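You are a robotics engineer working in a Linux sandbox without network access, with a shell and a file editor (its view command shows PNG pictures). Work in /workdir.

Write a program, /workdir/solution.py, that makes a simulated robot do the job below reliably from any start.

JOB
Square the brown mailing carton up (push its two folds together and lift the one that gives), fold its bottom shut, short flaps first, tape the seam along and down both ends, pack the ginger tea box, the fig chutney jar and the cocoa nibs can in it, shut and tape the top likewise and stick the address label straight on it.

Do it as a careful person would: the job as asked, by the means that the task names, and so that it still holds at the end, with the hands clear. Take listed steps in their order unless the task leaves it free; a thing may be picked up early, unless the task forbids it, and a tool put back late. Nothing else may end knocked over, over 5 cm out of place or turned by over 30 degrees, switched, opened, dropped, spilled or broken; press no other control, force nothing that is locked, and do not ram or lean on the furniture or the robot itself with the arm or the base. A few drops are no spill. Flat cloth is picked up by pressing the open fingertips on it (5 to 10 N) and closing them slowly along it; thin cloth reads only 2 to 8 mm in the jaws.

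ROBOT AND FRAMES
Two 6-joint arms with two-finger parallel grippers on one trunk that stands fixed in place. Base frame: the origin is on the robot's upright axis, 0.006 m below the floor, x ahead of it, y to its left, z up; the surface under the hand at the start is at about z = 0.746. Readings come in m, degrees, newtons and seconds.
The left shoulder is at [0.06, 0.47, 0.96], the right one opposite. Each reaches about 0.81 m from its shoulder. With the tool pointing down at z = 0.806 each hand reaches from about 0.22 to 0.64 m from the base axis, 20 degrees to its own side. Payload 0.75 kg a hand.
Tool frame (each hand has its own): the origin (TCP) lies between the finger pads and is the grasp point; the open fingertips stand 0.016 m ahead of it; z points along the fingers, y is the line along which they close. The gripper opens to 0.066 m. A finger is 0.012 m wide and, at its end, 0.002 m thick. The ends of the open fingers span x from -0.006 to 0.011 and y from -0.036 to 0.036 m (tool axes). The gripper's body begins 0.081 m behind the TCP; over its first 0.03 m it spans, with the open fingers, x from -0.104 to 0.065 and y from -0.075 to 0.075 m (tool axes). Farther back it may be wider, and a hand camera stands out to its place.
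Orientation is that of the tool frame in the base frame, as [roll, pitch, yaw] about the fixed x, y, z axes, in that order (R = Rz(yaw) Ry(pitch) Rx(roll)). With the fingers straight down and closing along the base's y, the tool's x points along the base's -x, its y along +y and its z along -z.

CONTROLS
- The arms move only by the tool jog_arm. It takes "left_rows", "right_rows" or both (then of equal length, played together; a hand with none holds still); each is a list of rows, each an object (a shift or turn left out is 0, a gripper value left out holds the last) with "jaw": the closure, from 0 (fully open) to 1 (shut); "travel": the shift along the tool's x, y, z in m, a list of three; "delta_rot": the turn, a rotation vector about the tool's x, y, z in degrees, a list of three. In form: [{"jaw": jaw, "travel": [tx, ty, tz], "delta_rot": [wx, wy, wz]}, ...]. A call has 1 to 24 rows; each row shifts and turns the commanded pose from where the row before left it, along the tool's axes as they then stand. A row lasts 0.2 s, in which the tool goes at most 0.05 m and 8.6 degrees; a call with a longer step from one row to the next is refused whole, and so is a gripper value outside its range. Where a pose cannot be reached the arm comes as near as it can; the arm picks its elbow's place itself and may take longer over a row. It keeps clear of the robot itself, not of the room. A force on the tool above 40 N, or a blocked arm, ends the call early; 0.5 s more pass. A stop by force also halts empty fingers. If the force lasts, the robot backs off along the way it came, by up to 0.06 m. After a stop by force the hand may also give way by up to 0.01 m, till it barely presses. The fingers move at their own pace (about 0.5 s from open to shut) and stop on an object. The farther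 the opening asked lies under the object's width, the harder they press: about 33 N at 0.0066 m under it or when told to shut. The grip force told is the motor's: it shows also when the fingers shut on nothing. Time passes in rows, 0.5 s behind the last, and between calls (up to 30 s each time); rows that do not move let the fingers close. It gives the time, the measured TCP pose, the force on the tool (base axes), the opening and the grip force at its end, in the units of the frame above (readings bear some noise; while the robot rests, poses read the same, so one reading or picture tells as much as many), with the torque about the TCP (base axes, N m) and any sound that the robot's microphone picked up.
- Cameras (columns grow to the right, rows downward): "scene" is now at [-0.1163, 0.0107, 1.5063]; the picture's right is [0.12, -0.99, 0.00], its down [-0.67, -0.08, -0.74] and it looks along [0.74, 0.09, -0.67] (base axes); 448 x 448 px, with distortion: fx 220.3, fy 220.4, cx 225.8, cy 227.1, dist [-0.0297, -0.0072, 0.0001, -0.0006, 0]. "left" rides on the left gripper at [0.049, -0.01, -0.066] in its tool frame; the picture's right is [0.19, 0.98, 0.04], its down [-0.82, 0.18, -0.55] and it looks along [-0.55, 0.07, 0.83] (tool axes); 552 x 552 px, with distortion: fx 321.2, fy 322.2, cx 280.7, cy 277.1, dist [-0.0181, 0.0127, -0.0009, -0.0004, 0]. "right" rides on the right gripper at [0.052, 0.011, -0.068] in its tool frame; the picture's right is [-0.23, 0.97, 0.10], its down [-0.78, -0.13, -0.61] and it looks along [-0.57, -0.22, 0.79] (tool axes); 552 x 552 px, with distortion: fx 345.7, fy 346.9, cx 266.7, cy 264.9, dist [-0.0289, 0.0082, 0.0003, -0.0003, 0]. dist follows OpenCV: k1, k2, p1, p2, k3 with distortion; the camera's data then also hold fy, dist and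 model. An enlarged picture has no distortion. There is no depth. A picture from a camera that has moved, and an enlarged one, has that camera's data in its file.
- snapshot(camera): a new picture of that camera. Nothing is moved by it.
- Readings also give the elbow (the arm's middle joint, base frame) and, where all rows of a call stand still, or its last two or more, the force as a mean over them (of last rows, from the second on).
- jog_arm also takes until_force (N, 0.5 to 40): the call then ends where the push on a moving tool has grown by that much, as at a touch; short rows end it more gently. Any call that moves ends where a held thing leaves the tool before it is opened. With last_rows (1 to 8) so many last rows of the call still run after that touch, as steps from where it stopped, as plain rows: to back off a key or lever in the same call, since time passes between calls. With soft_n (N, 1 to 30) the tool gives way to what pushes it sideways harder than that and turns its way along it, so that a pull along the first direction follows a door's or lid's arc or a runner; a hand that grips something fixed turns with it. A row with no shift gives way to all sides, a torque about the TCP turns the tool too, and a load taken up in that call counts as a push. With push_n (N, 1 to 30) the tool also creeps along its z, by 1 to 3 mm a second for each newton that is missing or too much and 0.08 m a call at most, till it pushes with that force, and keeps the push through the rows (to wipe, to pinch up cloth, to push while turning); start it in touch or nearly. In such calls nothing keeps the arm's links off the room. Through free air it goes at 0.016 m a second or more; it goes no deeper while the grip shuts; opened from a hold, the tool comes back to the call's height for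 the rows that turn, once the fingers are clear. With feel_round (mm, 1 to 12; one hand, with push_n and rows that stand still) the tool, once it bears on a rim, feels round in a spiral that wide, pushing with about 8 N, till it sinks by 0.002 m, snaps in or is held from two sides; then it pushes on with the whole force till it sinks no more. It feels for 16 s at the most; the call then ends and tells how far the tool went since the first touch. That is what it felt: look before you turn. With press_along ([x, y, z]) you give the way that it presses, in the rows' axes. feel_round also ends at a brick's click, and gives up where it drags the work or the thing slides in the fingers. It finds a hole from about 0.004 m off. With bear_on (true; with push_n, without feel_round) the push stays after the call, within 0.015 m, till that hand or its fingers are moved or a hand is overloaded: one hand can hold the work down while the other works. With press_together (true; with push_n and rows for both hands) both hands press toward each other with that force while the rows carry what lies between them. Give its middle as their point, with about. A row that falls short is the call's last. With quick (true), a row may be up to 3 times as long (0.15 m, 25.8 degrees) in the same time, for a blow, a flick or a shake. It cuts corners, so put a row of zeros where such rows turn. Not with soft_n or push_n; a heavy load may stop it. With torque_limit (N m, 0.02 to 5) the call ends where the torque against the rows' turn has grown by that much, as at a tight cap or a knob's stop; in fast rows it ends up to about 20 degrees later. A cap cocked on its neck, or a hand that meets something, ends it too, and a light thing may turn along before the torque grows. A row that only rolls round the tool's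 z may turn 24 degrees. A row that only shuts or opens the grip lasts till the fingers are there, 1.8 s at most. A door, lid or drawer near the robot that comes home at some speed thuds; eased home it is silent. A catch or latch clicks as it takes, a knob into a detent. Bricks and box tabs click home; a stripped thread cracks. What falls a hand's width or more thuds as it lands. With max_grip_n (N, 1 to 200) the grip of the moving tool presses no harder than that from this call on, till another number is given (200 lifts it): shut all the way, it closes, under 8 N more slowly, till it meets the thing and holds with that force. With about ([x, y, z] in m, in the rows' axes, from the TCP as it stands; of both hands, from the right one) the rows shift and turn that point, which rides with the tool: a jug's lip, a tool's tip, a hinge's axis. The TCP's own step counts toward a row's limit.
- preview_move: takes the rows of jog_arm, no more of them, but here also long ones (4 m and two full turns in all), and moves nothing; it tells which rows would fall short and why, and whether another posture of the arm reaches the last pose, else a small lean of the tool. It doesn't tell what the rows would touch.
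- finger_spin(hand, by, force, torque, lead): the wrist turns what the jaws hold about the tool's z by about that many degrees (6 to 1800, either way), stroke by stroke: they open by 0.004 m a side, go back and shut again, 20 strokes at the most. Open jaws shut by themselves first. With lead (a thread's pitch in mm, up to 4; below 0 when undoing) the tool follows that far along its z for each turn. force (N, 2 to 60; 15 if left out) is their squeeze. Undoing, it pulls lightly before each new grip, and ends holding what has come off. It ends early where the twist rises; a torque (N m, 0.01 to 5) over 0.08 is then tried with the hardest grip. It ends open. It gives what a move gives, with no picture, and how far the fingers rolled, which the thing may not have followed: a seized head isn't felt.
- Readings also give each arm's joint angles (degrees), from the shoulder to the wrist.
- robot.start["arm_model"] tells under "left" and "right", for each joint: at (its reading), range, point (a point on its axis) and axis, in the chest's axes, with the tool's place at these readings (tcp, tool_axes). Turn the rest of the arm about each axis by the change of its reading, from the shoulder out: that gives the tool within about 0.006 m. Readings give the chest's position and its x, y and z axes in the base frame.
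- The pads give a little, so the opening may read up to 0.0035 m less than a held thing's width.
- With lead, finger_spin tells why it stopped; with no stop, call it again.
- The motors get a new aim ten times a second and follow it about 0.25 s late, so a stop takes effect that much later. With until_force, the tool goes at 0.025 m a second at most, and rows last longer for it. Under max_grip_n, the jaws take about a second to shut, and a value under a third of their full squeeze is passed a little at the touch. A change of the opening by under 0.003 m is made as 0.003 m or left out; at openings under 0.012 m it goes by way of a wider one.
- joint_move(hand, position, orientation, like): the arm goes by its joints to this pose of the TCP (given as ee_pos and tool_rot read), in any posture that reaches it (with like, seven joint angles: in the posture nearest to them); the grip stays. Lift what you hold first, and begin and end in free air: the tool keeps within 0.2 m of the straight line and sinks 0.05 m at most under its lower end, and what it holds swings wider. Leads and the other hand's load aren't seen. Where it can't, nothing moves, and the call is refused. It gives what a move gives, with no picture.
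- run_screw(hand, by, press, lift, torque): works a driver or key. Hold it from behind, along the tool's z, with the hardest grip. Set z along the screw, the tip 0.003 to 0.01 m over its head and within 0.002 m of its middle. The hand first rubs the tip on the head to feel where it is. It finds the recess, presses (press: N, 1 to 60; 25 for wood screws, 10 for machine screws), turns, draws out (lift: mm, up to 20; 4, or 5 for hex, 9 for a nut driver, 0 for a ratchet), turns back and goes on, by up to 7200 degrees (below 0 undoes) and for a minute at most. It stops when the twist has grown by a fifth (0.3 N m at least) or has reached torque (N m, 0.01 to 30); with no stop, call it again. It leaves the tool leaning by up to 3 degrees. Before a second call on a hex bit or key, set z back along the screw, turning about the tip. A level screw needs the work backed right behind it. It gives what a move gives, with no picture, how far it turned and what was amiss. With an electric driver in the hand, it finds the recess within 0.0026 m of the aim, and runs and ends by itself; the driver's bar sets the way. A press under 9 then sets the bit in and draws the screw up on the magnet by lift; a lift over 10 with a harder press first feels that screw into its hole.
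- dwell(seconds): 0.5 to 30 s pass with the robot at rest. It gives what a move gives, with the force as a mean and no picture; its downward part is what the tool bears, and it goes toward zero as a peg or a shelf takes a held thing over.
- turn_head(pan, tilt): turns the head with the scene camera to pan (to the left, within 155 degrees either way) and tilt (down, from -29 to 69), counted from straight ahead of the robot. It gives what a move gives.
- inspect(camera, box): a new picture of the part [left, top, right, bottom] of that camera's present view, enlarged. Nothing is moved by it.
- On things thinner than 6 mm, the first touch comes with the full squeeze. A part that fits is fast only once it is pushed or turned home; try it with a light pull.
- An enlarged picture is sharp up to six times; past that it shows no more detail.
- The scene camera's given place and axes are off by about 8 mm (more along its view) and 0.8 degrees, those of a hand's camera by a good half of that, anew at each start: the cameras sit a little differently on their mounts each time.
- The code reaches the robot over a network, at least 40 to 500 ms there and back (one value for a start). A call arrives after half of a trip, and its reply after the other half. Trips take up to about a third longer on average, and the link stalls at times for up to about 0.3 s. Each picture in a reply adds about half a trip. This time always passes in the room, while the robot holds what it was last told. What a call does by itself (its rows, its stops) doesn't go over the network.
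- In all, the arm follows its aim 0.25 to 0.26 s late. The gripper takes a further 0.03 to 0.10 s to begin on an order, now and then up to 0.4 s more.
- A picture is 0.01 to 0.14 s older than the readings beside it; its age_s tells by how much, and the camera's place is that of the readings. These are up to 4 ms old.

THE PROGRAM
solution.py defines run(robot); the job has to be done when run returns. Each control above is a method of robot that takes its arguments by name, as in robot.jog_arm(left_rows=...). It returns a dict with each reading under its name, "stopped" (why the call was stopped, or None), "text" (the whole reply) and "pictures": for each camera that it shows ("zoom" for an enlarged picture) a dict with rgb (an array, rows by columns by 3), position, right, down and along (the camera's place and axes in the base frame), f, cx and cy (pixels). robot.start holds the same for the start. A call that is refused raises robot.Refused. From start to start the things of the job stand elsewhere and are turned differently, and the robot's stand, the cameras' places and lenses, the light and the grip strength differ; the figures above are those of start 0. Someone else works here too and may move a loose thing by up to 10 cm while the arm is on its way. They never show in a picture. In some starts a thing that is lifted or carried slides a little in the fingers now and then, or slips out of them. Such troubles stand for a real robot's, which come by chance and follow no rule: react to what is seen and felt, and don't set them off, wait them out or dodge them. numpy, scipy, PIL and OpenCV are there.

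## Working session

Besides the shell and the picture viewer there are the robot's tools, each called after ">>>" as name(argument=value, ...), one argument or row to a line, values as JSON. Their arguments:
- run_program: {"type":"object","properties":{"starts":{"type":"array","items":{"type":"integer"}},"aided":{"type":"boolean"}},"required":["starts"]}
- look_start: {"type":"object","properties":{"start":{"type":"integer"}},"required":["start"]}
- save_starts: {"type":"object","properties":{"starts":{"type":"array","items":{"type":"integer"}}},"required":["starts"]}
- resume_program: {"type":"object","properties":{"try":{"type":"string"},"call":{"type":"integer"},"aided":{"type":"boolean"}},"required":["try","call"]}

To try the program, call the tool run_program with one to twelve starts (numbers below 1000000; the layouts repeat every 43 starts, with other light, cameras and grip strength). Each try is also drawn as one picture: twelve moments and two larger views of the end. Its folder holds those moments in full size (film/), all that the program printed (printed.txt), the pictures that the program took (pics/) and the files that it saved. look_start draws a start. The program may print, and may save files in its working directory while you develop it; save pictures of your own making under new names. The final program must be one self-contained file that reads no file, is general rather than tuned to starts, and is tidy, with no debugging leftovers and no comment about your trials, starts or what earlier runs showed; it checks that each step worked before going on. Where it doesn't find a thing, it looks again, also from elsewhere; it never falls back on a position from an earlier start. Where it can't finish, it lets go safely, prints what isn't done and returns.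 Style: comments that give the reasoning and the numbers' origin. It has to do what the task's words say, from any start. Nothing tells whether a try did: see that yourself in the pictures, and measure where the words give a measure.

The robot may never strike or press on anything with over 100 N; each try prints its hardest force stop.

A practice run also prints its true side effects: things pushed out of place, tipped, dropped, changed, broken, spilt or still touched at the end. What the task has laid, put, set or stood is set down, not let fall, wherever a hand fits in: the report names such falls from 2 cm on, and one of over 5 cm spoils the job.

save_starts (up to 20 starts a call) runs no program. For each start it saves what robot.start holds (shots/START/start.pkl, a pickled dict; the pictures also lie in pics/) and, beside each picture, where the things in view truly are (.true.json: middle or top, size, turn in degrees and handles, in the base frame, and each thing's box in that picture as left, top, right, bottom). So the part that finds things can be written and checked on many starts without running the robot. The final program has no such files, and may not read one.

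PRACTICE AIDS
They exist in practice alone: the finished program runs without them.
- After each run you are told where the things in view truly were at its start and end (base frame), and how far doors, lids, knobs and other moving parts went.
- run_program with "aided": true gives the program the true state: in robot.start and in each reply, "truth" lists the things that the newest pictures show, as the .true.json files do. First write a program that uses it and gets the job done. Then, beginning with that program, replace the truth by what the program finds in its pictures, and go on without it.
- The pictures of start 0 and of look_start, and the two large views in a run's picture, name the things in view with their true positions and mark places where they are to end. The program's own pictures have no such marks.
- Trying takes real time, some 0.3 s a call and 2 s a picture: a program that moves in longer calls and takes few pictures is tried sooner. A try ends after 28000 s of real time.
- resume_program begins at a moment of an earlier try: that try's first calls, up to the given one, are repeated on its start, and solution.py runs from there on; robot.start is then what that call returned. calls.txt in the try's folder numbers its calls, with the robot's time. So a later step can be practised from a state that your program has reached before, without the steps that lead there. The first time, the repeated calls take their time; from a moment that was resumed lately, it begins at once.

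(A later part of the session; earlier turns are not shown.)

```bash
cd /workdir && head -c 29000 src/9_job.py
```

```text
# ----------------------------------------------------------------------------------- the job

class Job:
    """The steps. Each checks what it has done, and can be begun again after a Trouble."""

    def __init__(self, robot):
        self.rig = Rig(robot)
        self.scene = Scene(self.rig)
        self.left, self.right = self.rig.arms
        self.work = None        # the spot where the carton is to stand
        self.squeeze = 12       # the force on its folds
        self.gun_home = None    # where the tape gun belongs
        self.grasp = SAGGED     # the hand's pose in the gun's frame
        self.way_back = None    # down to where the thing in the hand came from

    def stages(self):
        return [('find the things', self.scene.survey),
                ('square the carton up', self.square_up), ('stand it up', self.stand_up),
                ('fold the bottom shut', self.fold), ('tape the bottom', self.tape),
                ('lay the carton down', self.lay_down), ('set it upright', self.set_upright),
                *[(f'pack the {name}', self.pack) for name in PACKING],
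                ('fold the top shut', self.fold), ('tape the top', self.tape), ('stick the label on', self.label)]

    def persist(self, step, tries=3):
        for _ in range(tries - 1):
            try:
                return step()
            except Trouble as trouble:
                print(f'Trying again, as {trouble}.')
                self.let_go()
        return step()

    def let_go(self):
        """Backs the hands off, puts what they hold back where it came from, and parks them."""
        for arm in self.rig.arms[::-1]:
            with contextlib.suppress(Trouble):
                self.rig.go(arm, arm.pose, above(arm.pose @ Pose(-.02 * Z), .04), step=.01)
        for arm in self.rig.arms:
            with contextlib.suppress(Trouble):
                if len(arm.load) and arm.width > .003:
                    self.put_down(arm, *self.way_back)
                arm.hold()
                self.scene.park(arm)

    def enter(self, arm, ways, width=None, touched=(), enough=AMPLE):
        """Chooses one of the ways, which may touch the things `touched`, and goes to its start."""
        choice = arm.choose(ways, BODY + self.scene.blocks(*touched), enough=enough, width=width)
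        if choice.margin < -.004:
            raise Trouble(f'the {arm.side} hand has no room or no reach for its way')
        self.scene.travel(arm, choice.path[0], width)
        return choice.way

    def enter_carton(self, arm, ways, width=None, enough=AMPLE):
        return self.enter(arm, self.scene.carton.pose @ ways, width, [self.scene.carton], enough)

    def hover(self, arm, thing, grasps):
        """Goes over a thing and has another look, as someone may have moved it meanwhile.
        Gives the grasp that it has chosen."""
        for _ in range(4):
            planned = thing.pose
            way = self.enter(arm, descents(planned, grasps), WIDE, [thing], .01)
            self.scene.find(thing, arm)
            if apart(planned, thing.pose) < .02:
                return planned.inverse() @ way[-1]
        raise Trouble(f'the {thing.name} does not stay in one place')

    def pick(self, arm, good, grasps):
        grasp = self.hover(arm, good, grasps)
        way = descents(good.pose, [grasp])[0]
        self.rig.go(arm, *way[1:], step=.012)
        self.grip(arm, good, good.seen.width, 12)
        grasp, half = in_line(good, grasp), good.blocks()[0][1]
        balls = np.array([(x, 0, z, half[1]) for x in (half[1] - half[0], half[0] - half[1]) for z in (.02, .04)])
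        arm.hold(carried(balls, grasp), 1)
        self.way_back = good, [way]
        self.rig.go(arm, *way[1::-1], step=.015)
        return grasp

    def grip(self, arm, thing, width, force):
        self.rig.jaws(arm, 0, force)
        if abs(arm.width - width) > .2 * width:
            self.rig.jaws(arm, WIDE)
            raise Trouble(f'the jaws did not close on the {thing.name}')

    def put_down(self, arm, thing, ways, gap=.03, into=None):
        """Sets what the hand holds down along one of the ways, with a light push so that it does
        not fall, opens by `gap` and comes back. Gives the hand's pose down there."""
        way = self.enter(arm, ways, touched=[thing, into], enough=.008)
        self.rig.go(arm, *way[1:-1], way[-1].shifted(ZERO, -Z * (1 + arm.weight)), step=.009)
        if arm.width < .01:
            raise Trouble(f'the {thing.name} has slipped out of the hand')
        self.rig.jaws(arm, arm.width + gap)
        arm.hold()
        self.rig.go(arm, above(way[-1], .02), *[pose for pose in way[::-1] if pose.p[2] > way[-1].p[2] + .05], step=.015)
        return way[-1]

    def bring(self, good, places):
        """Sets an article down at the first of `places` that a hand can take it to."""
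        blocks, plans = BODY + self.scene.blocks(good), []
        for arm in self.rig.arms:
            for tilt in (0, 18, 32):
                grasps = goods_grasps(good, tilt)
                pick = arm.choose(descents(good.pose, grasps), blocks, width=WIDE)
                if pick.margin > 0:
                    ways = [descents(place, grasps[:1])[0] for place in places]
                    put = arm.choose(ways, blocks, enough=.008, width=WIDE)
                    plans.append((min(pick.margin, put.margin, .008) - 1e-5 * ways.index(put.way), arm, grasps))
        if not plans:
            raise Trouble(f'no hand can take the {good.name}')
        _, arm, grasps = max(plans, key=lambda plan: plan[0])
        self.scene.park(self.rig.other(arm))
        grasp = self.pick(arm, good, grasps)
        hand = self.put_down(arm, good, [descents(place, [grasp])[0] for place in places])
        good.seen.pose = hand @ grasp.inverse()
        self.scene.find(good, arm)

    def clear(self, balls):
        """Moves the loose things that are among the balls."""
        scene = self.scene
        if in_way(scene.gun, balls):
            place = place_for_gun(scene, balls)
            self.take_gun()
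            self.lay_gun(place)
        carton = [block(self.work.pose, (-END, -SIDE, 0), (END, SIDE, UPRIGHT + FLAP))]
        for good in sorted(scene.goods, key=lambda good: -good.pose.p[1]):
            if in_way(good, balls):
                self.bring(good, places_for(scene, good, balls, carton))

    def drag(self, goal):
        """Slides the flat carton, with a hand near each fold. If the left one does not reach it
        yet, the right one moves it by its middle."""
        scene, here = self.scene, self.scene.carton.pose
        ways = {self.left: dragging(.03 - END, ((0, 20), (20, 35))), self.right: dragging(.17)}
        if self.left.choose(here @ ways[self.left], BODY + scene.blocks(scene.carton), width=0).margin < 0:
            ways = {self.right: dragging(SIDE)}
        width = WIDE * (len(ways) == 1)
        hands = {arm: here.inverse() @ self.enter_carton(arm, options, width)[1] for arm, options in ways.items()}
        if self.unmoved():
            self.rig.trace({arm: [here @ above(pose, .015), here @ pose] for arm, pose in hands.items()}, .012)
            pull = 3 * unit(goal.p - here.p) - 6 * Z
            self.rig.trace({arm: [(spot @ pose).shifted(ZERO, pull) for spot in here.toward(goal, (.1, .4, .7, 1))]
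                            + [goal @ pose, goal @ above(pose, .09)] for arm, pose in hands.items()}, .012)
            scene.carton.seen.pose = goal
            scene.find(scene.carton)

    def unmoved(self):
        """Another look at the carton when the hands have come: someone may have moved it meanwhile."""
        before = self.scene.carton.seen
        if self.scene.spot(self.scene.carton) and apart(before.pose, self.scene.carton.pose) > .012:
            return False
        self.scene.carton.seen = before     # that view was the freer one
        return True

    def make_room(self):
        """Clears the way and slides the flat carton till it can be opened. Ends with the hands
        over its folds, and gives their ways."""
        scene = self.scene
        self.work = self.work or working_spot(scene)
        for _ in range(6):
            spot = opening_spot(scene)
            self.clear(np.vstack([spot.balls, self.work.balls]))
            if spot.pose is not scene.carton.pose:
                self.drag(spot.pose)
                continue
            ways = [self.enter_carton(arm, [way], WIDE) for arm, way in zip(self.rig.arms, opening())]
            if self.unmoved():
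                return ways
        raise Trouble('the carton does not come to where it can be opened')

    def expect(self, state):
        """Checks that the carton has come into a new state."""
        scene = self.scene
        if not scene.spot(state):
            if scene.spot(scene.carton):
                raise Trouble('the carton has stayed as it was')
            scene.carton = state
            scene.find(state)
        scene.carton = state

    def lying(self, pose, near):
        return Thing('carton', lying_carton, lying_room, pose, 20, skew=(70, 105), near=(near, near))

    def standing(self, pose, rim, **folds):
        folds = folds or dict.fromkeys(('left', 'right', 'near', 'far'), (-15, 15))
        return Thing('carton', standing_carton, standing_room, pose, 20, rim=(rim, rim), skew=(82, 98), **folds)

    def square_up(self):
        rig, scene = self.rig, self.scene
        ways, force = self.make_room(), self.squeeze
        self.squeeze += 4
        frame = scene.carton.pose
        rig.both(frame @ [raising(FLAT, gap=.008)], step=.01)
        frame = frame @ Pose(X * .004)
        rig.both(frame @ [raising(FLAT, 3), raising(FLAT, force)], step=.003)
        rig.both(frame @ [raising(angle, force) for angle in (3, 4, 5, 6, 8, 10)]
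                 + frame @ [raising(angle, 12) for angle in np.linspace(12.5, 102.5, 37)])
        rig.go(self.left, *ways[0][-2:])
        rig.go(self.right, *[frame @ raising(angle, 12)[1] for angle in np.linspace(105, 134, 12)])
        rig.call('dwell', seconds=4)
        back = [frame @ raising(angle)[1].shifted(X * WIDTH * (cos(125) - cos(134))) for angle in range(125, 80, -5)]
        rig.go(self.right, *back, back[-1].shifted(frame.R @ (.05, 0, .06)))
        self.expect(self.lying(frame @ Pose(X * .015), -TUBE))

    def roll(self, roll, result):
        """Takes the carton between the hands, rolls it over and sets it down as the Thing `result`."""
        rig, scene = self.rig, self.scene
        before, after, angle = roll
        seen = scene.carton.seen
        lean = X * cos(seen.skew) * (before.p[2] if scene.carton.model is lying_carton else before.p[1])
        ways = rolling(seen.pose @ before.shifted(lean), result.pose @ after, angle)
        pairs = [*zip(*[self.enter(*choice, [scene.carton]) for choice in zip(rig.arms, ways, (WIDE, 0))])]
        rig.both(pairs[1:2])
        rig.both(pairs[2:3], step=.005)
        rig.both(pairs[3:-3], step=.015)
        rig.both(pairs[-3:-1], step=.007)
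        rig.both(pairs[-1:])
        self.expect(result)

    def stand_up(self):
        self.roll(STAND_UP, self.standing(self.work.pose, BOTTOM_UP))

    def lay_down(self):
        self.roll(LAY_DOWN, self.lying(self.work.pose @ ON_ITS_SIDE, -WALL / 2))

    def set_upright(self):
        self.roll(SET_UPRIGHT, self.standing(self.work.pose, UPRIGHT))

    def fold(self):
        rig, scene, left, right = self.rig, self.scene, self.left, self.right
        seen = scene.carton.seen
        frame, rim = seen.pose, seen.rim
        shorts = [sweeping(short_flap, rim, -1, seen.left), sweeping(short_flap, rim, 1, seen.right)]
        near, far = sweeping(long_flap, rim, -1, seen.near), sweeping(long_flap, rim, 1, seen.far)
        self.enter_carton(left, [shorts[0] + near], WIDE)
        self.enter_carton(right, [shorts[1] + far], WIDE)
        rig.both(zip(*frame @ shorts))
        rig.go(right, *frame @ [wedging(rim, -.001, (-2, 0, -1.5)), wedging(rim, .016, -2.5 * Z)], step=.004)
        off = short_flap(rim, -1, 60, .02)
        rig.go(left, *frame @ [short_flap(rim, -1, 80), off], step=.01)
        rig.go(left, *frame @ [off.shifted((-.04, 0, .06)), *near, long_flap(rim, -1, 90, force=12)], width=0)
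        rig.jaws(right, .04)
        rig.go(right, frame @ wedging(rim, -.095))
        rig.go(right, *frame @ far, width=0)
        back = [[long_flap(rim, side, angle) for side in (-1, 1)] for angle in range(90, 29, -10)]
        rig.both(frame @ [*back, [above(back[-1][0], .05).shifted(-.08 * X), above(back[-1][1], .1).shifted(.1 * X)]])
        scene.carton = self.standing(frame, rim, near=(10, 90), far=(10, 90))
        scene.find(scene.carton)

    def take_gun(self):
        gun, right = self.scene.gun, self.right
        grasp = self.hover(right, gun, [gun_grasp(lean) for lean in LEANS])
        self.gun_home = self.gun_home or gun.pose
        way = gun_ways(gun.pose, [atan2(grasp.R[0, 2], -grasp.R[2, 2])])[0]
        self.rig.go(right, above(way[-1], .04), way[-1], step=.012)
        # Under the full grip it would stop somewhere short of sagging all the way.
        self.grip(right, gun, .022, 16)
        self.hold_gun(SAGGED)
        self.way_back = gun, gun_ways(gun.pose)
        self.rig.go(right, *way[-2::-1], step=.012)
        self.rig.jaws(right, 0)

    def lay_gun(self, place):
        self.put_down(self.right, self.scene.gun, gun_ways(place), WIDE)
        self.scene.gun.seen.pose = place
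        self.scene.find(self.scene.gun, self.right)

    def hold_gun(self, grasp):
        self.grasp = grasp
        self.right.hold(carried(GUN_BALLS, grasp), 3.4, grasp.inverse() @ ROLL, grasp.inverse() @ ROLLER)

    def gauge_gun(self):
        """Measures how the gun sits in the jaws, holding it so that the camera looks across them."""
        scene, right = self.scene, self.right
        self.enter(right, [[standing((x, y, scene.table + z), yaw) @ Pose(R=turn('y', slope) @ turn('x', 90)) @ self.grasp]
                           for slope, yaw, z, y, x in lattice((112, 100), (-70, -85), (.3, .36), (-.42, -.34), (.4, .45))],
                   touched=[scene.gun])
        outline = Outline(held_gun, right.pose @ self.grasp.inverse() @ IN_JAWS, x=.03, y=.012, yaw=20, flex=6)
        seen = outline.fit([scene.zoom(outline.extent)])
        if seen.quality > .4:
            self.hold_gun(IN_JAWS @ seen.pose.inverse() @ right.pose)

    def roll_tape(self, run, deeper, inward, sound='rip', anew=False):
        """Takes the gun through a run, `deeper` than planned. Tape sticks only where the roller
        bears on it, and is heard every 20 mm or so. If it is not, presses farther `inward`: at the
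        run's end, which lays the slack tape too, or all `anew`. Gives how much deeper it had to go."""
        for _ in range(5):
            self.rig.sounds = ''
            self.rig.go(self.right, *self.scene.carton.pose @ Pose(deeper) @ run, step=.005)
            if sound in self.rig.sounds or 'snap' in self.rig.sounds:
                return deeper
            deeper, run = deeper + .0025 * inward, run if anew else run[-1:]
        raise Trouble('the tape does not stick')

    def lay_strip(self):
        rig, scene, left, right = self.rig, self.scene, self.left, self.right
        frame, rim = scene.carton.pose, scene.carton.seen.rim
        runs = taping(rim, self.grasp)
        rig.go(left, *self.enter_carton(left, straddling(rim), WIDE)[1:], step=.008)
        self.enter(right, [frame @ sum(runs.values(), [])], touched=[scene.carton, scene.gun])
        deeper = self.roll_tape(runs['right end'], ZERO, -X, anew=True)
        rig.go(right, *frame @ Pose(deeper) @ runs['right edge'], step=.005)
        deeper = ZERO
        for pose in runs['right seam']:
            deeper = self.roll_tape([pose], deeper, -Z)
        # The tape holds the flaps by now, so the left hand can get out of its path.
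        rig.go(left, above(left.aim, .04).shifted(frame.R @ (-.04, 0, 0)))
        rig.go(left, *self.enter_carton(left, cornering(rim), 0, .006)[1:], step=.008)
        for pose in runs['left seam']:
            deeper = self.roll_tape([pose], deeper, -Z)
        rig.go(right, *frame @ runs['left edge'], step=.005)
        deeper = self.roll_tape(runs['left wall'], ZERO, X)
        deeper = self.roll_tape(runs['left end'], deeper, X)
        if not rig.sounds.endswith('snap'):
            self.roll_tape(runs['cut'], deeper, X, 'snap')
        rig.go(right, *frame @ runs['away'], step=.012)
        rig.go(left, above(left.aim, .05))

    def tape(self):
        scene = self.scene
        self.take_gun()
        self.gauge_gun()
        self.lay_strip()
        rim = scene.carton.seen.rim
        scene.carton = Thing('carton', taped_carton, taped_room, scene.carton.pose, 20, rim=(rim, rim), skew=(82, 98))
        self.lay_gun(scene.gun.pose if scene.goods else self.gun_home)
        scene.find(scene.carton)

    def pack(self):
        scene, right = self.scene, self.right
        good = scene.goods[0]
        grasps = packing_grasps(good)
        if right.choose(descents(good.pose, grasps), BODY + scene.blocks(good), width=WIDE).margin < .002:
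            self.bring(good, places_for(scene, good, NOTHING, scene.carton.blocks()))
        scene.park(self.left)
        grasp = self.pick(right, good, grasps)
        grasp = Pose(R=turn('z', -atan2(grasp.R[1, 2], grasp.R[0, 2]))) @ grasp
        self.put_down(right, good, [scene.carton.pose @ packing(good.name, grasp)], .008, scene.carton)
        scene.goods.remove(good)
        scene.find(scene.carton)

    def take_label(self):
        """Peels the label off and brings it over the carton. Gives the way to lay it."""
        rig, scene, left = self.rig, self.scene, self.left

        def margin(pinch):
            return min(.008, *(left.choose(thing.pose @ ways, BODY + scene.blocks(thing), width=0).margin
                               for thing, ways in ((scene.feeder, peeling(pinch)), (scene.carton, [labelling(pinch)]))))

        scene.park(left)
        scene.find(scene.feeder)
        pinch = max(PINCHES, key=margin)
        way = self.enter(left, scene.feeder.pose @ peeling(pinch), LABEL_JAWS, [scene.feeder], .004)
        rig.go(left, *way[1:3], step=.006)
        rig.jaws(left, 0)
        rig.go(left, *way[3:], step=.005)
        left.hold(LABEL_BALLS)
        way = self.enter_carton(left, [labelling(pinch)])
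        if self.label_at(scene.feeder.pose @ standing((0, LABEL_EDGE + LABEL_LENGTH / 2, FEEDER_TOP), 90)).quality > SURE:
            raise Trouble('the label has stayed on the feeder')
        return way

    def label_at(self, frame):
        return self.scene.look(Thing('label', label, None, frame, 20), frame, .03, 20)

    def label(self):
        rig, scene, left, right = self.rig, self.scene, self.left, self.right
        way, frame = self.take_label(), scene.carton.pose
        self.enter_carton(right, [[dabbing(.11, .09), dabbing(-.05)]], .045)
        rig.go(left, *way[1:4], step=.004)
        rig.go(right, *frame @ [dabbing(.01, .03), dabbing(.01, .01), dabbing(.01)], step=.008)
        rig.go(left, above(way[3], .005), width=.014)
        left.hold()
        rig.go(left, *way[4:], step=.006)
        # Stroking would take the light carton along, so the label is dabbed down.
        rig.go(right, *frame @ [dabbing(x, height) for x in (.01, .03, .048, -.01, -.03, -.048) for height in (.01, 0, .01)],
               step=.008)
        for arm in (right, left):
            scene.park(arm)
        scene.find(scene.carton)
        seen = self.label_at(scene.carton.pose @ LABEL_PLACE)
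        if seen.quality < SURE or abs(seen.pose.yaw - scene.carton.pose.yaw) > 6:
            raise Trouble('the label is not to be seen straight on the carton')


def run(robot):
    job = Job(robot)
    stages = job.stages()
    try:
        while stages:
            job.persist(stages[0][1])
            del stages[0]
        print('The carton is packed, taped and labelled.')
    except Trouble as trouble:
        job.let_go()
        print(f'Stopped, as {trouble}. Not done: {", ".join(name for name, _ in stages)}.')
```

```bash
cd /workdir && cat src/3_pictures.py src/4_things.py
```

```text
# ---------------------------------------------------------------------------------- pictures

# Light and colour cast vary so much that the table can have the hue of the tea box or of the
# jar's lid. So things are found by their outlines, and a colour only has to be plausible:
# these are generous ranges of green / red, blue / green and brightness.
COLOURS = {'red': ((0, .55, 60), (.6, 1.5, 255)), 'yellow': ((.72, 0, 100), (1.15, .7, 255)),
           'pale': ((.78, .78, 100), (1.25, 1.3, 255)), 'dark': ((.65, .65, 0), (2, 2, 130))}
DIRECTIONS = 12


class View:
    """An undistorted picture and its camera, whose axes are right, down and along the view."""

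    def __init__(self, picture):
        axes = np.column_stack([picture[name] for name in ('right', 'down', 'along')])
        self.camera = Pose(picture['position'], Rotation.from_matrix(axes).as_matrix())
        self.rgb, self.focal = picture['rgb'], picture['f']
        self.centre = vec(picture['cx'], picture['cy'])
        self.hidden = np.pad(np.zeros(np.subtract(self.rgb.shape[:2], 2), np.uint8), 1, constant_values=1)

    def project(self, points):
        local = (points - self.camera.p) @ self.camera.R
        return self.centre + self.focal * local[..., :2] / np.maximum(local[..., 2:], .01)

    def scale(self, points):
        """Pixels per metre."""
        return self.focal / np.maximum((points - self.camera.p) @ self.camera.R[:, 2], .01)

    def index(self, pixels):
        rows, columns = self.hidden.shape
        return (np.clip(pixels[..., 1] + .5, 0, rows - 1).astype(int),
                np.clip(pixels[..., 0] + .5, 0, columns - 1).astype(int))

    def hide(self, blocks=(), middles=(), radii=()):
        """Marks what blocks and balls cover: there, a missing edge says nothing."""
        for pose, half in blocks:
            corners = self.project(pose @ (lattice(*[(-1, 1)] * 3) * half))
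            cv2.fillConvexPoly(self.hidden, cv2.convexHull(np.int32(corners)), 1)
        for middle, radius in zip(middles, radii):
            size = int(radius * self.scale(middle))
            if size < .6 * self.focal:      # a larger one is beside or behind a hand's own camera
                cv2.circle(self.hidden, np.int32(self.project(middle)), size, 1, -1)

    def tints(self):
        red, green, blue = cv2.split(cv2.blur(np.float32(self.rgb), (5, 5)) + 1)
        return np.dstack([green / red, blue / green, np.maximum(red, blue)])

    def likeness(self, colour, pixels):
        """From 0 to 1, how well the pixels pass for one of COLOURS."""
        at = self.index(pixels)
        beyond = (self.tints[at] - np.clip(self.tints[at], *COLOURS[colour])) / (.1, .12, 30)
        return np.where(self.hidden[at], .7, np.exp(-(beyond ** 2).sum(-1)))

    def edges(self):
        """For each direction and pixel, how far off the nearest faint and the nearest clear edge
        of that direction lie. Hue counts double, as shadows and glints have none."""
        lab = cv2.cvtColor(np.float32(self.rgb) / 255, cv2.COLOR_RGB2Lab) * np.float32([1, 2, 1.5])
        lab = cv2.GaussianBlur(lab, (0, 0), 1)
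        across, down = (cv2.Sobel(lab, -1, *order) for order in ((1, 0), (0, 1)))
        a, b = (cv2.GaussianBlur(part.sum(2), (0, 0), 1.5)
                for part in (2 * across * down, across ** 2 - down ** 2))
        direction = np.degrees(np.arctan2(a, b)) / 2 + 90
        found = [cv2.Canny(np.int16(10 * across), np.int16(10 * down), limit, 1.5 * limit, L2gradient=True)
                 for limit in (70, 200)]
        return np.array([np.dstack([cv2.distanceTransform(np.uint8((edge == 0) | (abs(wrapped(direction - angle, 180)) > 17)),
                                                          cv2.DIST_L2, 3) for edge in found])
                         for angle in np.arange(DIRECTIONS) * 180 / DIRECTIONS]).clip(0, 1000)


class Outline:
    """Fits a model to pictures.

    A model is a function of its sizes that gives lines (colour or None, corners). A closed line
    is a face, and counts only from the side from which it runs anticlockwise. The model stands
    in `frame`, moved by x, y and yaw; `ranges` gives each of these and each size to be found,
    as (least, most) or as one number for either way. Without a yaw, the thing is round and
    its model is turned towards each camera.
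    """

    def __init__(self, model, frame, **ranges):
        self.model, self.frame, self.names = model, frame, list(ranges)
        low, high = np.transpose([span if np.ndim(span) else (-span, span) for span in ranges.values()])
        self.middle, self.half = (low + high) / 2, (high - low) / 2
        self.dice = np.random.default_rng(0)
        lines, self.extent = self.corners(self.dice.uniform(-1, 1, (100, len(low))), ZERO)
        ends = np.cumsum([len(line) for _, line in lines])
        self.lines = [(colour, line[0] is line[-1], end - len(line), end - 1)
                      for (colour, line), end in zip(lines, ends)]
        # Some 150 samples, spread evenly along the lines.
        lengths = norm(np.diff(self.extent, axis=1), axis=2).mean(0)
        lengths[ends[:-1] - 1] = 0
        counts = np.ceil(130 * lengths / lengths.sum()).astype(int)
        self.sides = np.repeat(np.arange(len(counts)), counts)
        self.shares = np.concatenate([(np.arange(n) + .5) / n for n in counts if n])[:, None]

    def values(self, guesses):
        """Guesses run from -1 to 1 over each range."""
        return dict(zip(self.names, (self.middle + self.half * guesses).T))

    def corners(self, guesses, eye):
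        sizes = self.values(guesses)
        away = (self.frame.p - eye) @ self.frame.R
        x, y, yaw = (np.reshape(sizes.pop(name, unset), (-1, 1))
                     for name, unset in (('x', 0), ('y', 0), ('yaw', atan2(away[1], away[0]))))
        lines = self.model(**sizes)
        local = np.empty((3, len(guesses), sum(len(line) for _, line in lines)))
        for k, corner in enumerate(corner for _, line in lines for corner in line):
            local[0, :, k], local[1, :, k], local[2, :, k] = corner
        u, v, w = local
        return lines, self.frame @ np.dstack([x + u * cos(yaw) - v * sin(yaw),
                                              y + u * sin(yaw) + v * cos(yaw), w])

    def score(self, view, guesses, slack, unseen):
        """For each guess, the share of its outline that lies within about `slack` of an edge,
        less for wrong colours. Hidden parts count as poor, with the weight `unseen`."""
        pixels = view.project(self.corners(guesses, view.camera.p)[1])
        steps = np.diff(pixels, axis=1)
        weight, colours = np.ones(steps.shape[:2]), []
        for colour, closed, first, last in self.lines:
            points, runs = pixels[:, first:last], steps[:, first:last]
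            if closed:
                area = (points[..., 1] * runs[..., 0] - points[..., 0] * runs[..., 1]).sum(1)
                weight[area < 0, first:last] = 0
            if colour:
                inside = .75 * points + .25 * points.mean(1, keepdims=True)
                colours.append(view.likeness(colour, inside[:, ::1 + (last - first) // 8]).mean(1))
        direction = np.rint(atan2(steps[..., 1], steps[..., 0]) * DIRECTIONS / 180).astype(int) % DIRECTIONS
        at = view.index(pixels[:, self.sides] + steps[:, self.sides] * self.shares)
        off = view.edges[(direction[:, self.sides], *at)] / np.float32(max(1.5, slack * view.scale(self.frame.p)))
        near, hidden = 1 / (1 + off ** 2), view.hidden[at]
        weight = weight[:, self.sides] * np.where(hidden, unseen, 1) + 1e-9
        share = (np.where(hidden, .3, (near[..., 0] + near[..., 1]) / 2) * weight).sum(1) / weight.sum(1)
        return share - .4 * (1 - np.mean(colours or [1], 0))

    def fit(self, views):
        """Strews guesses over the ranges, then lets the best of them climb while the slack
        shrinks. Gives the pose, the sizes and the quality (0 to 1) of the winner."""
        def scores(guesses, slack, unseen=.5):
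            return np.mean([self.score(view, guesses, slack, unseen) for view in views], 0)

        n = len(self.names)
        seen = np.hstack([view.project(self.corners(np.eye(n + 1, n) / 100, view.camera.p)[1])
                          / view.scale(self.frame.p) for view in views])
        moves = 100 * (seen[:-1] - seen[-1]).reshape(n, -1)

        def strides(slack):
            """Changes of a guess that move the outline by about the slack."""
            return np.linalg.cholesky(np.linalg.inv(moves @ moves.T / seen.shape[1] / slack ** 2 + np.eye(n)))

        slack = max(.006, norm(self.extent[0].std(0)) / 8)
        count = int(np.clip(np.prod(1.5 / np.diag(strides(slack))), 1000, 40000))
        guesses = self.dice.uniform(-1, 1, (count, n))
        marks = np.concatenate([scores(guesses[k:k + 1000], slack) for k in range(0, count, 1000)])
        for slack, keep in zip(np.geomspace(slack, .0004, 30), np.geomspace(80, 4, 30).astype(int)):
            shape = (keep, 10 + 500 // keep, n)
            jumps = .6 * self.dice.standard_t(2, shape) * self.dice.integers(0, 2, shape)
            jumps[:, 0] = 0
            tries = np.clip(guesses[np.argsort(-marks)[:keep], None] + jumps @ strides(slack).T, -1, 1)
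            marks = scores(tries.reshape(-1, n), slack).reshape(shape[:2])
            guesses, marks = tries[np.arange(keep), marks.argmax(1)], marks.max(1)
        self.best = guesses[[marks.argmax()]]
        sizes = self.values(self.best[0])
        x, y, yaw = (sizes.pop(name, 0) for name in ('x', 'y', 'yaw'))
        return SimpleNamespace(pose=self.frame @ standing((x, y, 0), yaw), **sizes,
                               quality=scores(self.best, .0025, unseen=.15)[0])
# -------------------------------------------------------------------------------- the things

# The carton. Its frame lies on the table under its middle, with x along the long walls, from
# the left hand to the right one, and y away from the robot. While it is flat or lies open on
# its side, that is the middle of the long wall that it rests on.
LENGTH, WIDTH, WALL, FLAP, CARD = .2208, .1503, .101, .075, .0035
END, SIDE, TUBE = LENGTH / 2, WIDTH / 2, WALL / 2 + FLAP
FLAT = 2        # the angle at which its short walls lie while it is flat
# Its rim, the height of the upper short flaps' creases, when it stands on its open top flaps
# and when it stands on its shut bottom. The long flaps' creases lie one thickness higher.
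BOTTOM_UP, UPRIGHT = TUBE + WALL / 2 - CARD, WALL - CARD
# The tape gun, lying on its side: x from the handle to the nose, z up from the tape's middle.
GUN_HALF = .029
ROLL, ROLL_RADIUS = vec(.04, .0095, 0), .053
ROLLER, ROLLER_RADIUS = vec(.1415, -.0505, 0), .012
HANDLE = vec(-.042, -.017, -.006)       # where it is gripped, close behind the roll
IN_JAWS = Pose(HANDLE, turn('x', -90))  # z from jaw to jaw: it can only slide in x, y and yaw
# The label lies on the feeder's top and juts out at its -y side.
FEEDER_TOP, LABEL_WIDTH, LABEL_LENGTH, LABEL_EDGE = .075, .076, .114, -.083
TABLE_HALF = .6


def face(*corners, colour=None):
    return colour, [*corners, corners[0]]


def line(*corners):
    return None, corners


def rectangle(x0, x1, y0, y1, z):
    return [(x0, y0, z), (x1, y0, z), (x1, y1, z), (x0, y1, z)]


def circle(x, y, z, radius, angles=range(0, 360, 20)):
    return [(x + radius * cos(angle), y + radius * sin(angle), z) for angle in angles]


def walls(x0, x1, y0, y1, z0, z1):
    low, high = rectangle(x0, x1, y0, y1, z0), rectangle(x0, x1, y0, y1, z1)
    return [face(low[k - 1], low[k], high[k], high[k - 1]) for k in range(4)]


def cuboid(x0, x1, y0, y1, z0, z1, colour=None):
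    return [face(*rectangle(x0, x1, y0, y1, z1), colour=colour), *walls(x0, x1, y0, y1, z0, z1)]


def flat_carton():
    """The upper layer: a short wall and a long one, with slots between their flaps."""
    crease, short = WIDTH - END, TUBE - CARD
    return [line(*[(x, y * side, z) for x, y, z in corners]) for side in (1, -1) for corners in (
        [(-END, 0, .007), (-END, WALL / 2, .007), (CARD - END, WALL / 2, .008), (CARD - END, short, .008),
         (crease - CARD, short, .013), (crease - CARD, WALL / 2, .013)],
        [(crease + CARD, WALL / 2, .013), (crease + CARD, TUBE, .013), (END + WIDTH - CARD, TUBE, .013),
         (END + WIDTH - CARD, WALL / 2, .013), (END + WIDTH, WALL / 2, .013), (END + WIDTH, 0, .013)])]


def lying_carton(skew, near):
    """On a long wall, with the short walls raised to the angle `skew`; its near end is at y = near."""
    shift, top = WIDTH * cos(skew), WIDTH * sin(skew) + CARD
    left, right = shift - END, shift + END
    return [line((left, near, top), (-END, near, 0), (END, near, 0), (right, near, top)),
            face(*rectangle(left, right, near, TUBE, top)),
            face((-END, near, 0), (left, near, top), (left, TUBE, top), (-END, TUBE, 0))]


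def skewed(lines, skew):
    return [line(*[(x + y * cos(skew), y, z) for x, y, z in corners]) for _, corners in lines]


def standing_carton(rim, skew, **folds):
    """`folds` tells by how much each of the upper flaps in view is folded in."""
    def flap(angle, out, half, height, yaw):
        tip = out - FLAP * sin(angle), height + FLAP * cos(angle)
        return line(*[(x * cos(yaw) - y * sin(yaw), x * sin(yaw) + y * cos(yaw), z) for y, x, z in (
            (-half, out, height), (-half, *tip), (half, *tip), (half, out, height))])

    short, long = (END, SIDE - CARD, rim), (SIDE, END - CARD, rim + CARD)
    creases = {'left': (*short, 180), 'right': (*short, 0), 'near': (*long, -90), 'far': (*long, 90)}
    return skewed([line((-END, SIDE, rim), (-END, SIDE, 0), (-END, -SIDE, 0), (END, -SIDE, 0), (END, -SIDE, rim)),
                   line((-END, -SIDE, 0), (-END, -SIDE, rim)),
                   *[flap(angle, *creases[name]) for name, angle in folds.items()]], skew)


def taped_carton(rim, skew):
    """With both edges of the tape, along the top and down the end that the scene camera sees."""
    end, side, top = END + CARD / 2, SIDE + CARD / 2, rim + 2 * CARD
    return skewed([line((-end, side, top), (-end, side, 0), (-end, -side, 0), (end, -side, 0), (end, -side, top)),
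                   line((-end, -side, 0), *rectangle(-end, end, -side, side, top), (-end, -side, top)),
                   *[line((-end, y, top - .035), (-end, y, top), (end, y, top)) for y in (-.024, .024)]], skew)


def tape_gun():
    return [face(*circle(*ROLL[:2], .025, ROLL_RADIUS)),
            face(*circle(*ROLL[:2], .025, .037), colour='red'),
            # The small roller tells most about the turn when the handle is hidden: it counts twice.
            *[face(*circle(*ROLLER[:2], GUN_HALF, ROLLER_RADIUS), colour='dark')] * 2,
            *cuboid(-.1535, -.022, -.028, -.006, -.02, .012)]


def held_gun(flex=0):
    """The gun in the frame IN_JAWS; the fingers let it give sideways by the angle `flex`."""
    return [face(*[(x + z * sin(flex), y, z - x * sin(flex)) for x, y, z in IN_JAWS.inverse() @ np.array(corners[1:])],
                 colour=colour) for colour, corners in tape_gun()]


def label():
    return [face(*rectangle(-LABEL_LENGTH / 2, LABEL_LENGTH / 2, -LABEL_WIDTH / 2, LABEL_WIDTH / 2, 0), colour='pale')]


def feeder():
    top = rectangle(-LABEL_WIDTH / 2, LABEL_WIDTH / 2, LABEL_EDGE, LABEL_EDGE + LABEL_LENGTH, FEEDER_TOP)
    return [*cuboid(-.059, .059, -.05, .0565, 0, FEEDER_TOP, 'dark'), *[face(*top, colour='pale')] * 2]


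def leaflet():
    return [face((0, .212, 0), (0, -.212, 0), (.151, -.212, .263), (.151, .212, .263), colour='pale')]


def table_sides():
    return [line((-.25, y, 0), (.3, y, 0)) for y in (-TABLE_HALF, TABLE_HALF)]


def tea_box(length, width, height):
    return cuboid(-length / 2, length / 2, -width / 2, width / 2, 0, height, 'red')


def round_body(radius, height):
    """The sides and the rounded foot of an upright cylinder, seen from its -x side."""
    return line((0, radius, height), *circle(0, 0, .0045, radius, range(90, 271, 20)), (0, -radius, height))


def jar(width, height):
    return [face(*circle(0, 0, height, .42 * width), colour='yellow'), round_body(width / 2, .65 * height)]


def can(width, height):
    return [face(*circle(0, 0, height, width / 2), colour='pale'), round_body(width / 2, height)]


class Thing:
    """Something on the table: its model, the room that it takes (a function of what was seen),
    how far it may be turned (None if it is round), the ranges of its sizes, and how it was last
    seen or is expected."""

    def __init__(self, name, model, room, pose, turned, **sizes):
        self.name, self.model, self.room, self.turned, self.sizes = name, model, room, turned, sizes
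        self.seen = SimpleNamespace(pose=pose, **{size: np.mean(span) for size, span in sizes.items()})

    @property
    def pose(self):
        return self.seen.pose

    def blocks(self, pose=None):
        return [((pose or self.pose) @ middle, half) for middle, half in self.room(self.seen)]


def flat_room(_):
    return [block(Pose(), (-END, -TUBE, 0), (END + WIDTH, TUBE, .013))]


def lying_room(seen):
    shift = WIDTH * cos(seen.skew)
    return [block(Pose(), (min(shift, 0) - END, seen.near, 0), (max(shift, 0) + END, TUBE, WIDTH + CARD))]


def standing_room(seen):
    top = seen.rim + 2 * CARD + FLAP * cos(min(seen.near, seen.far))
    return [block(Pose(), (-END, -SIDE, 0), (END, SIDE, top))]


def taped_room(seen):
    return [block(Pose(), (-END, -SIDE, 0), (END, SIDE, seen.rim + 2 * CARD))]


def gun_room(_):
    return [block(Pose(), (-.154, -.03, -.029), (-.01, .03, .013)),
            block(Pose(), (-.014, -.045, -.029), (.094, .063, .029)),
            block(Pose(), (.09, -.063, -.029), (.154, 0, .029))]


def feeder_room(_):
    return [block(Pose(), (-.06, -.052, 0), (.06, .058, FEEDER_TOP)),
            block(Pose(), (-.04, LABEL_EDGE, .07), (.04, 0, FEEDER_TOP))]


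def leaflet_room(_):
    return [block(Pose(R=turn('y', 30)), (0, -.212, 0), (.15, .212, .305))]


def goods_room(seen):
    length = getattr(seen, 'length', seen.width)
    return [block(Pose(), (-length / 2, -seen.width / 2, 0), (length / 2, seen.width / 2, seen.height))]
```

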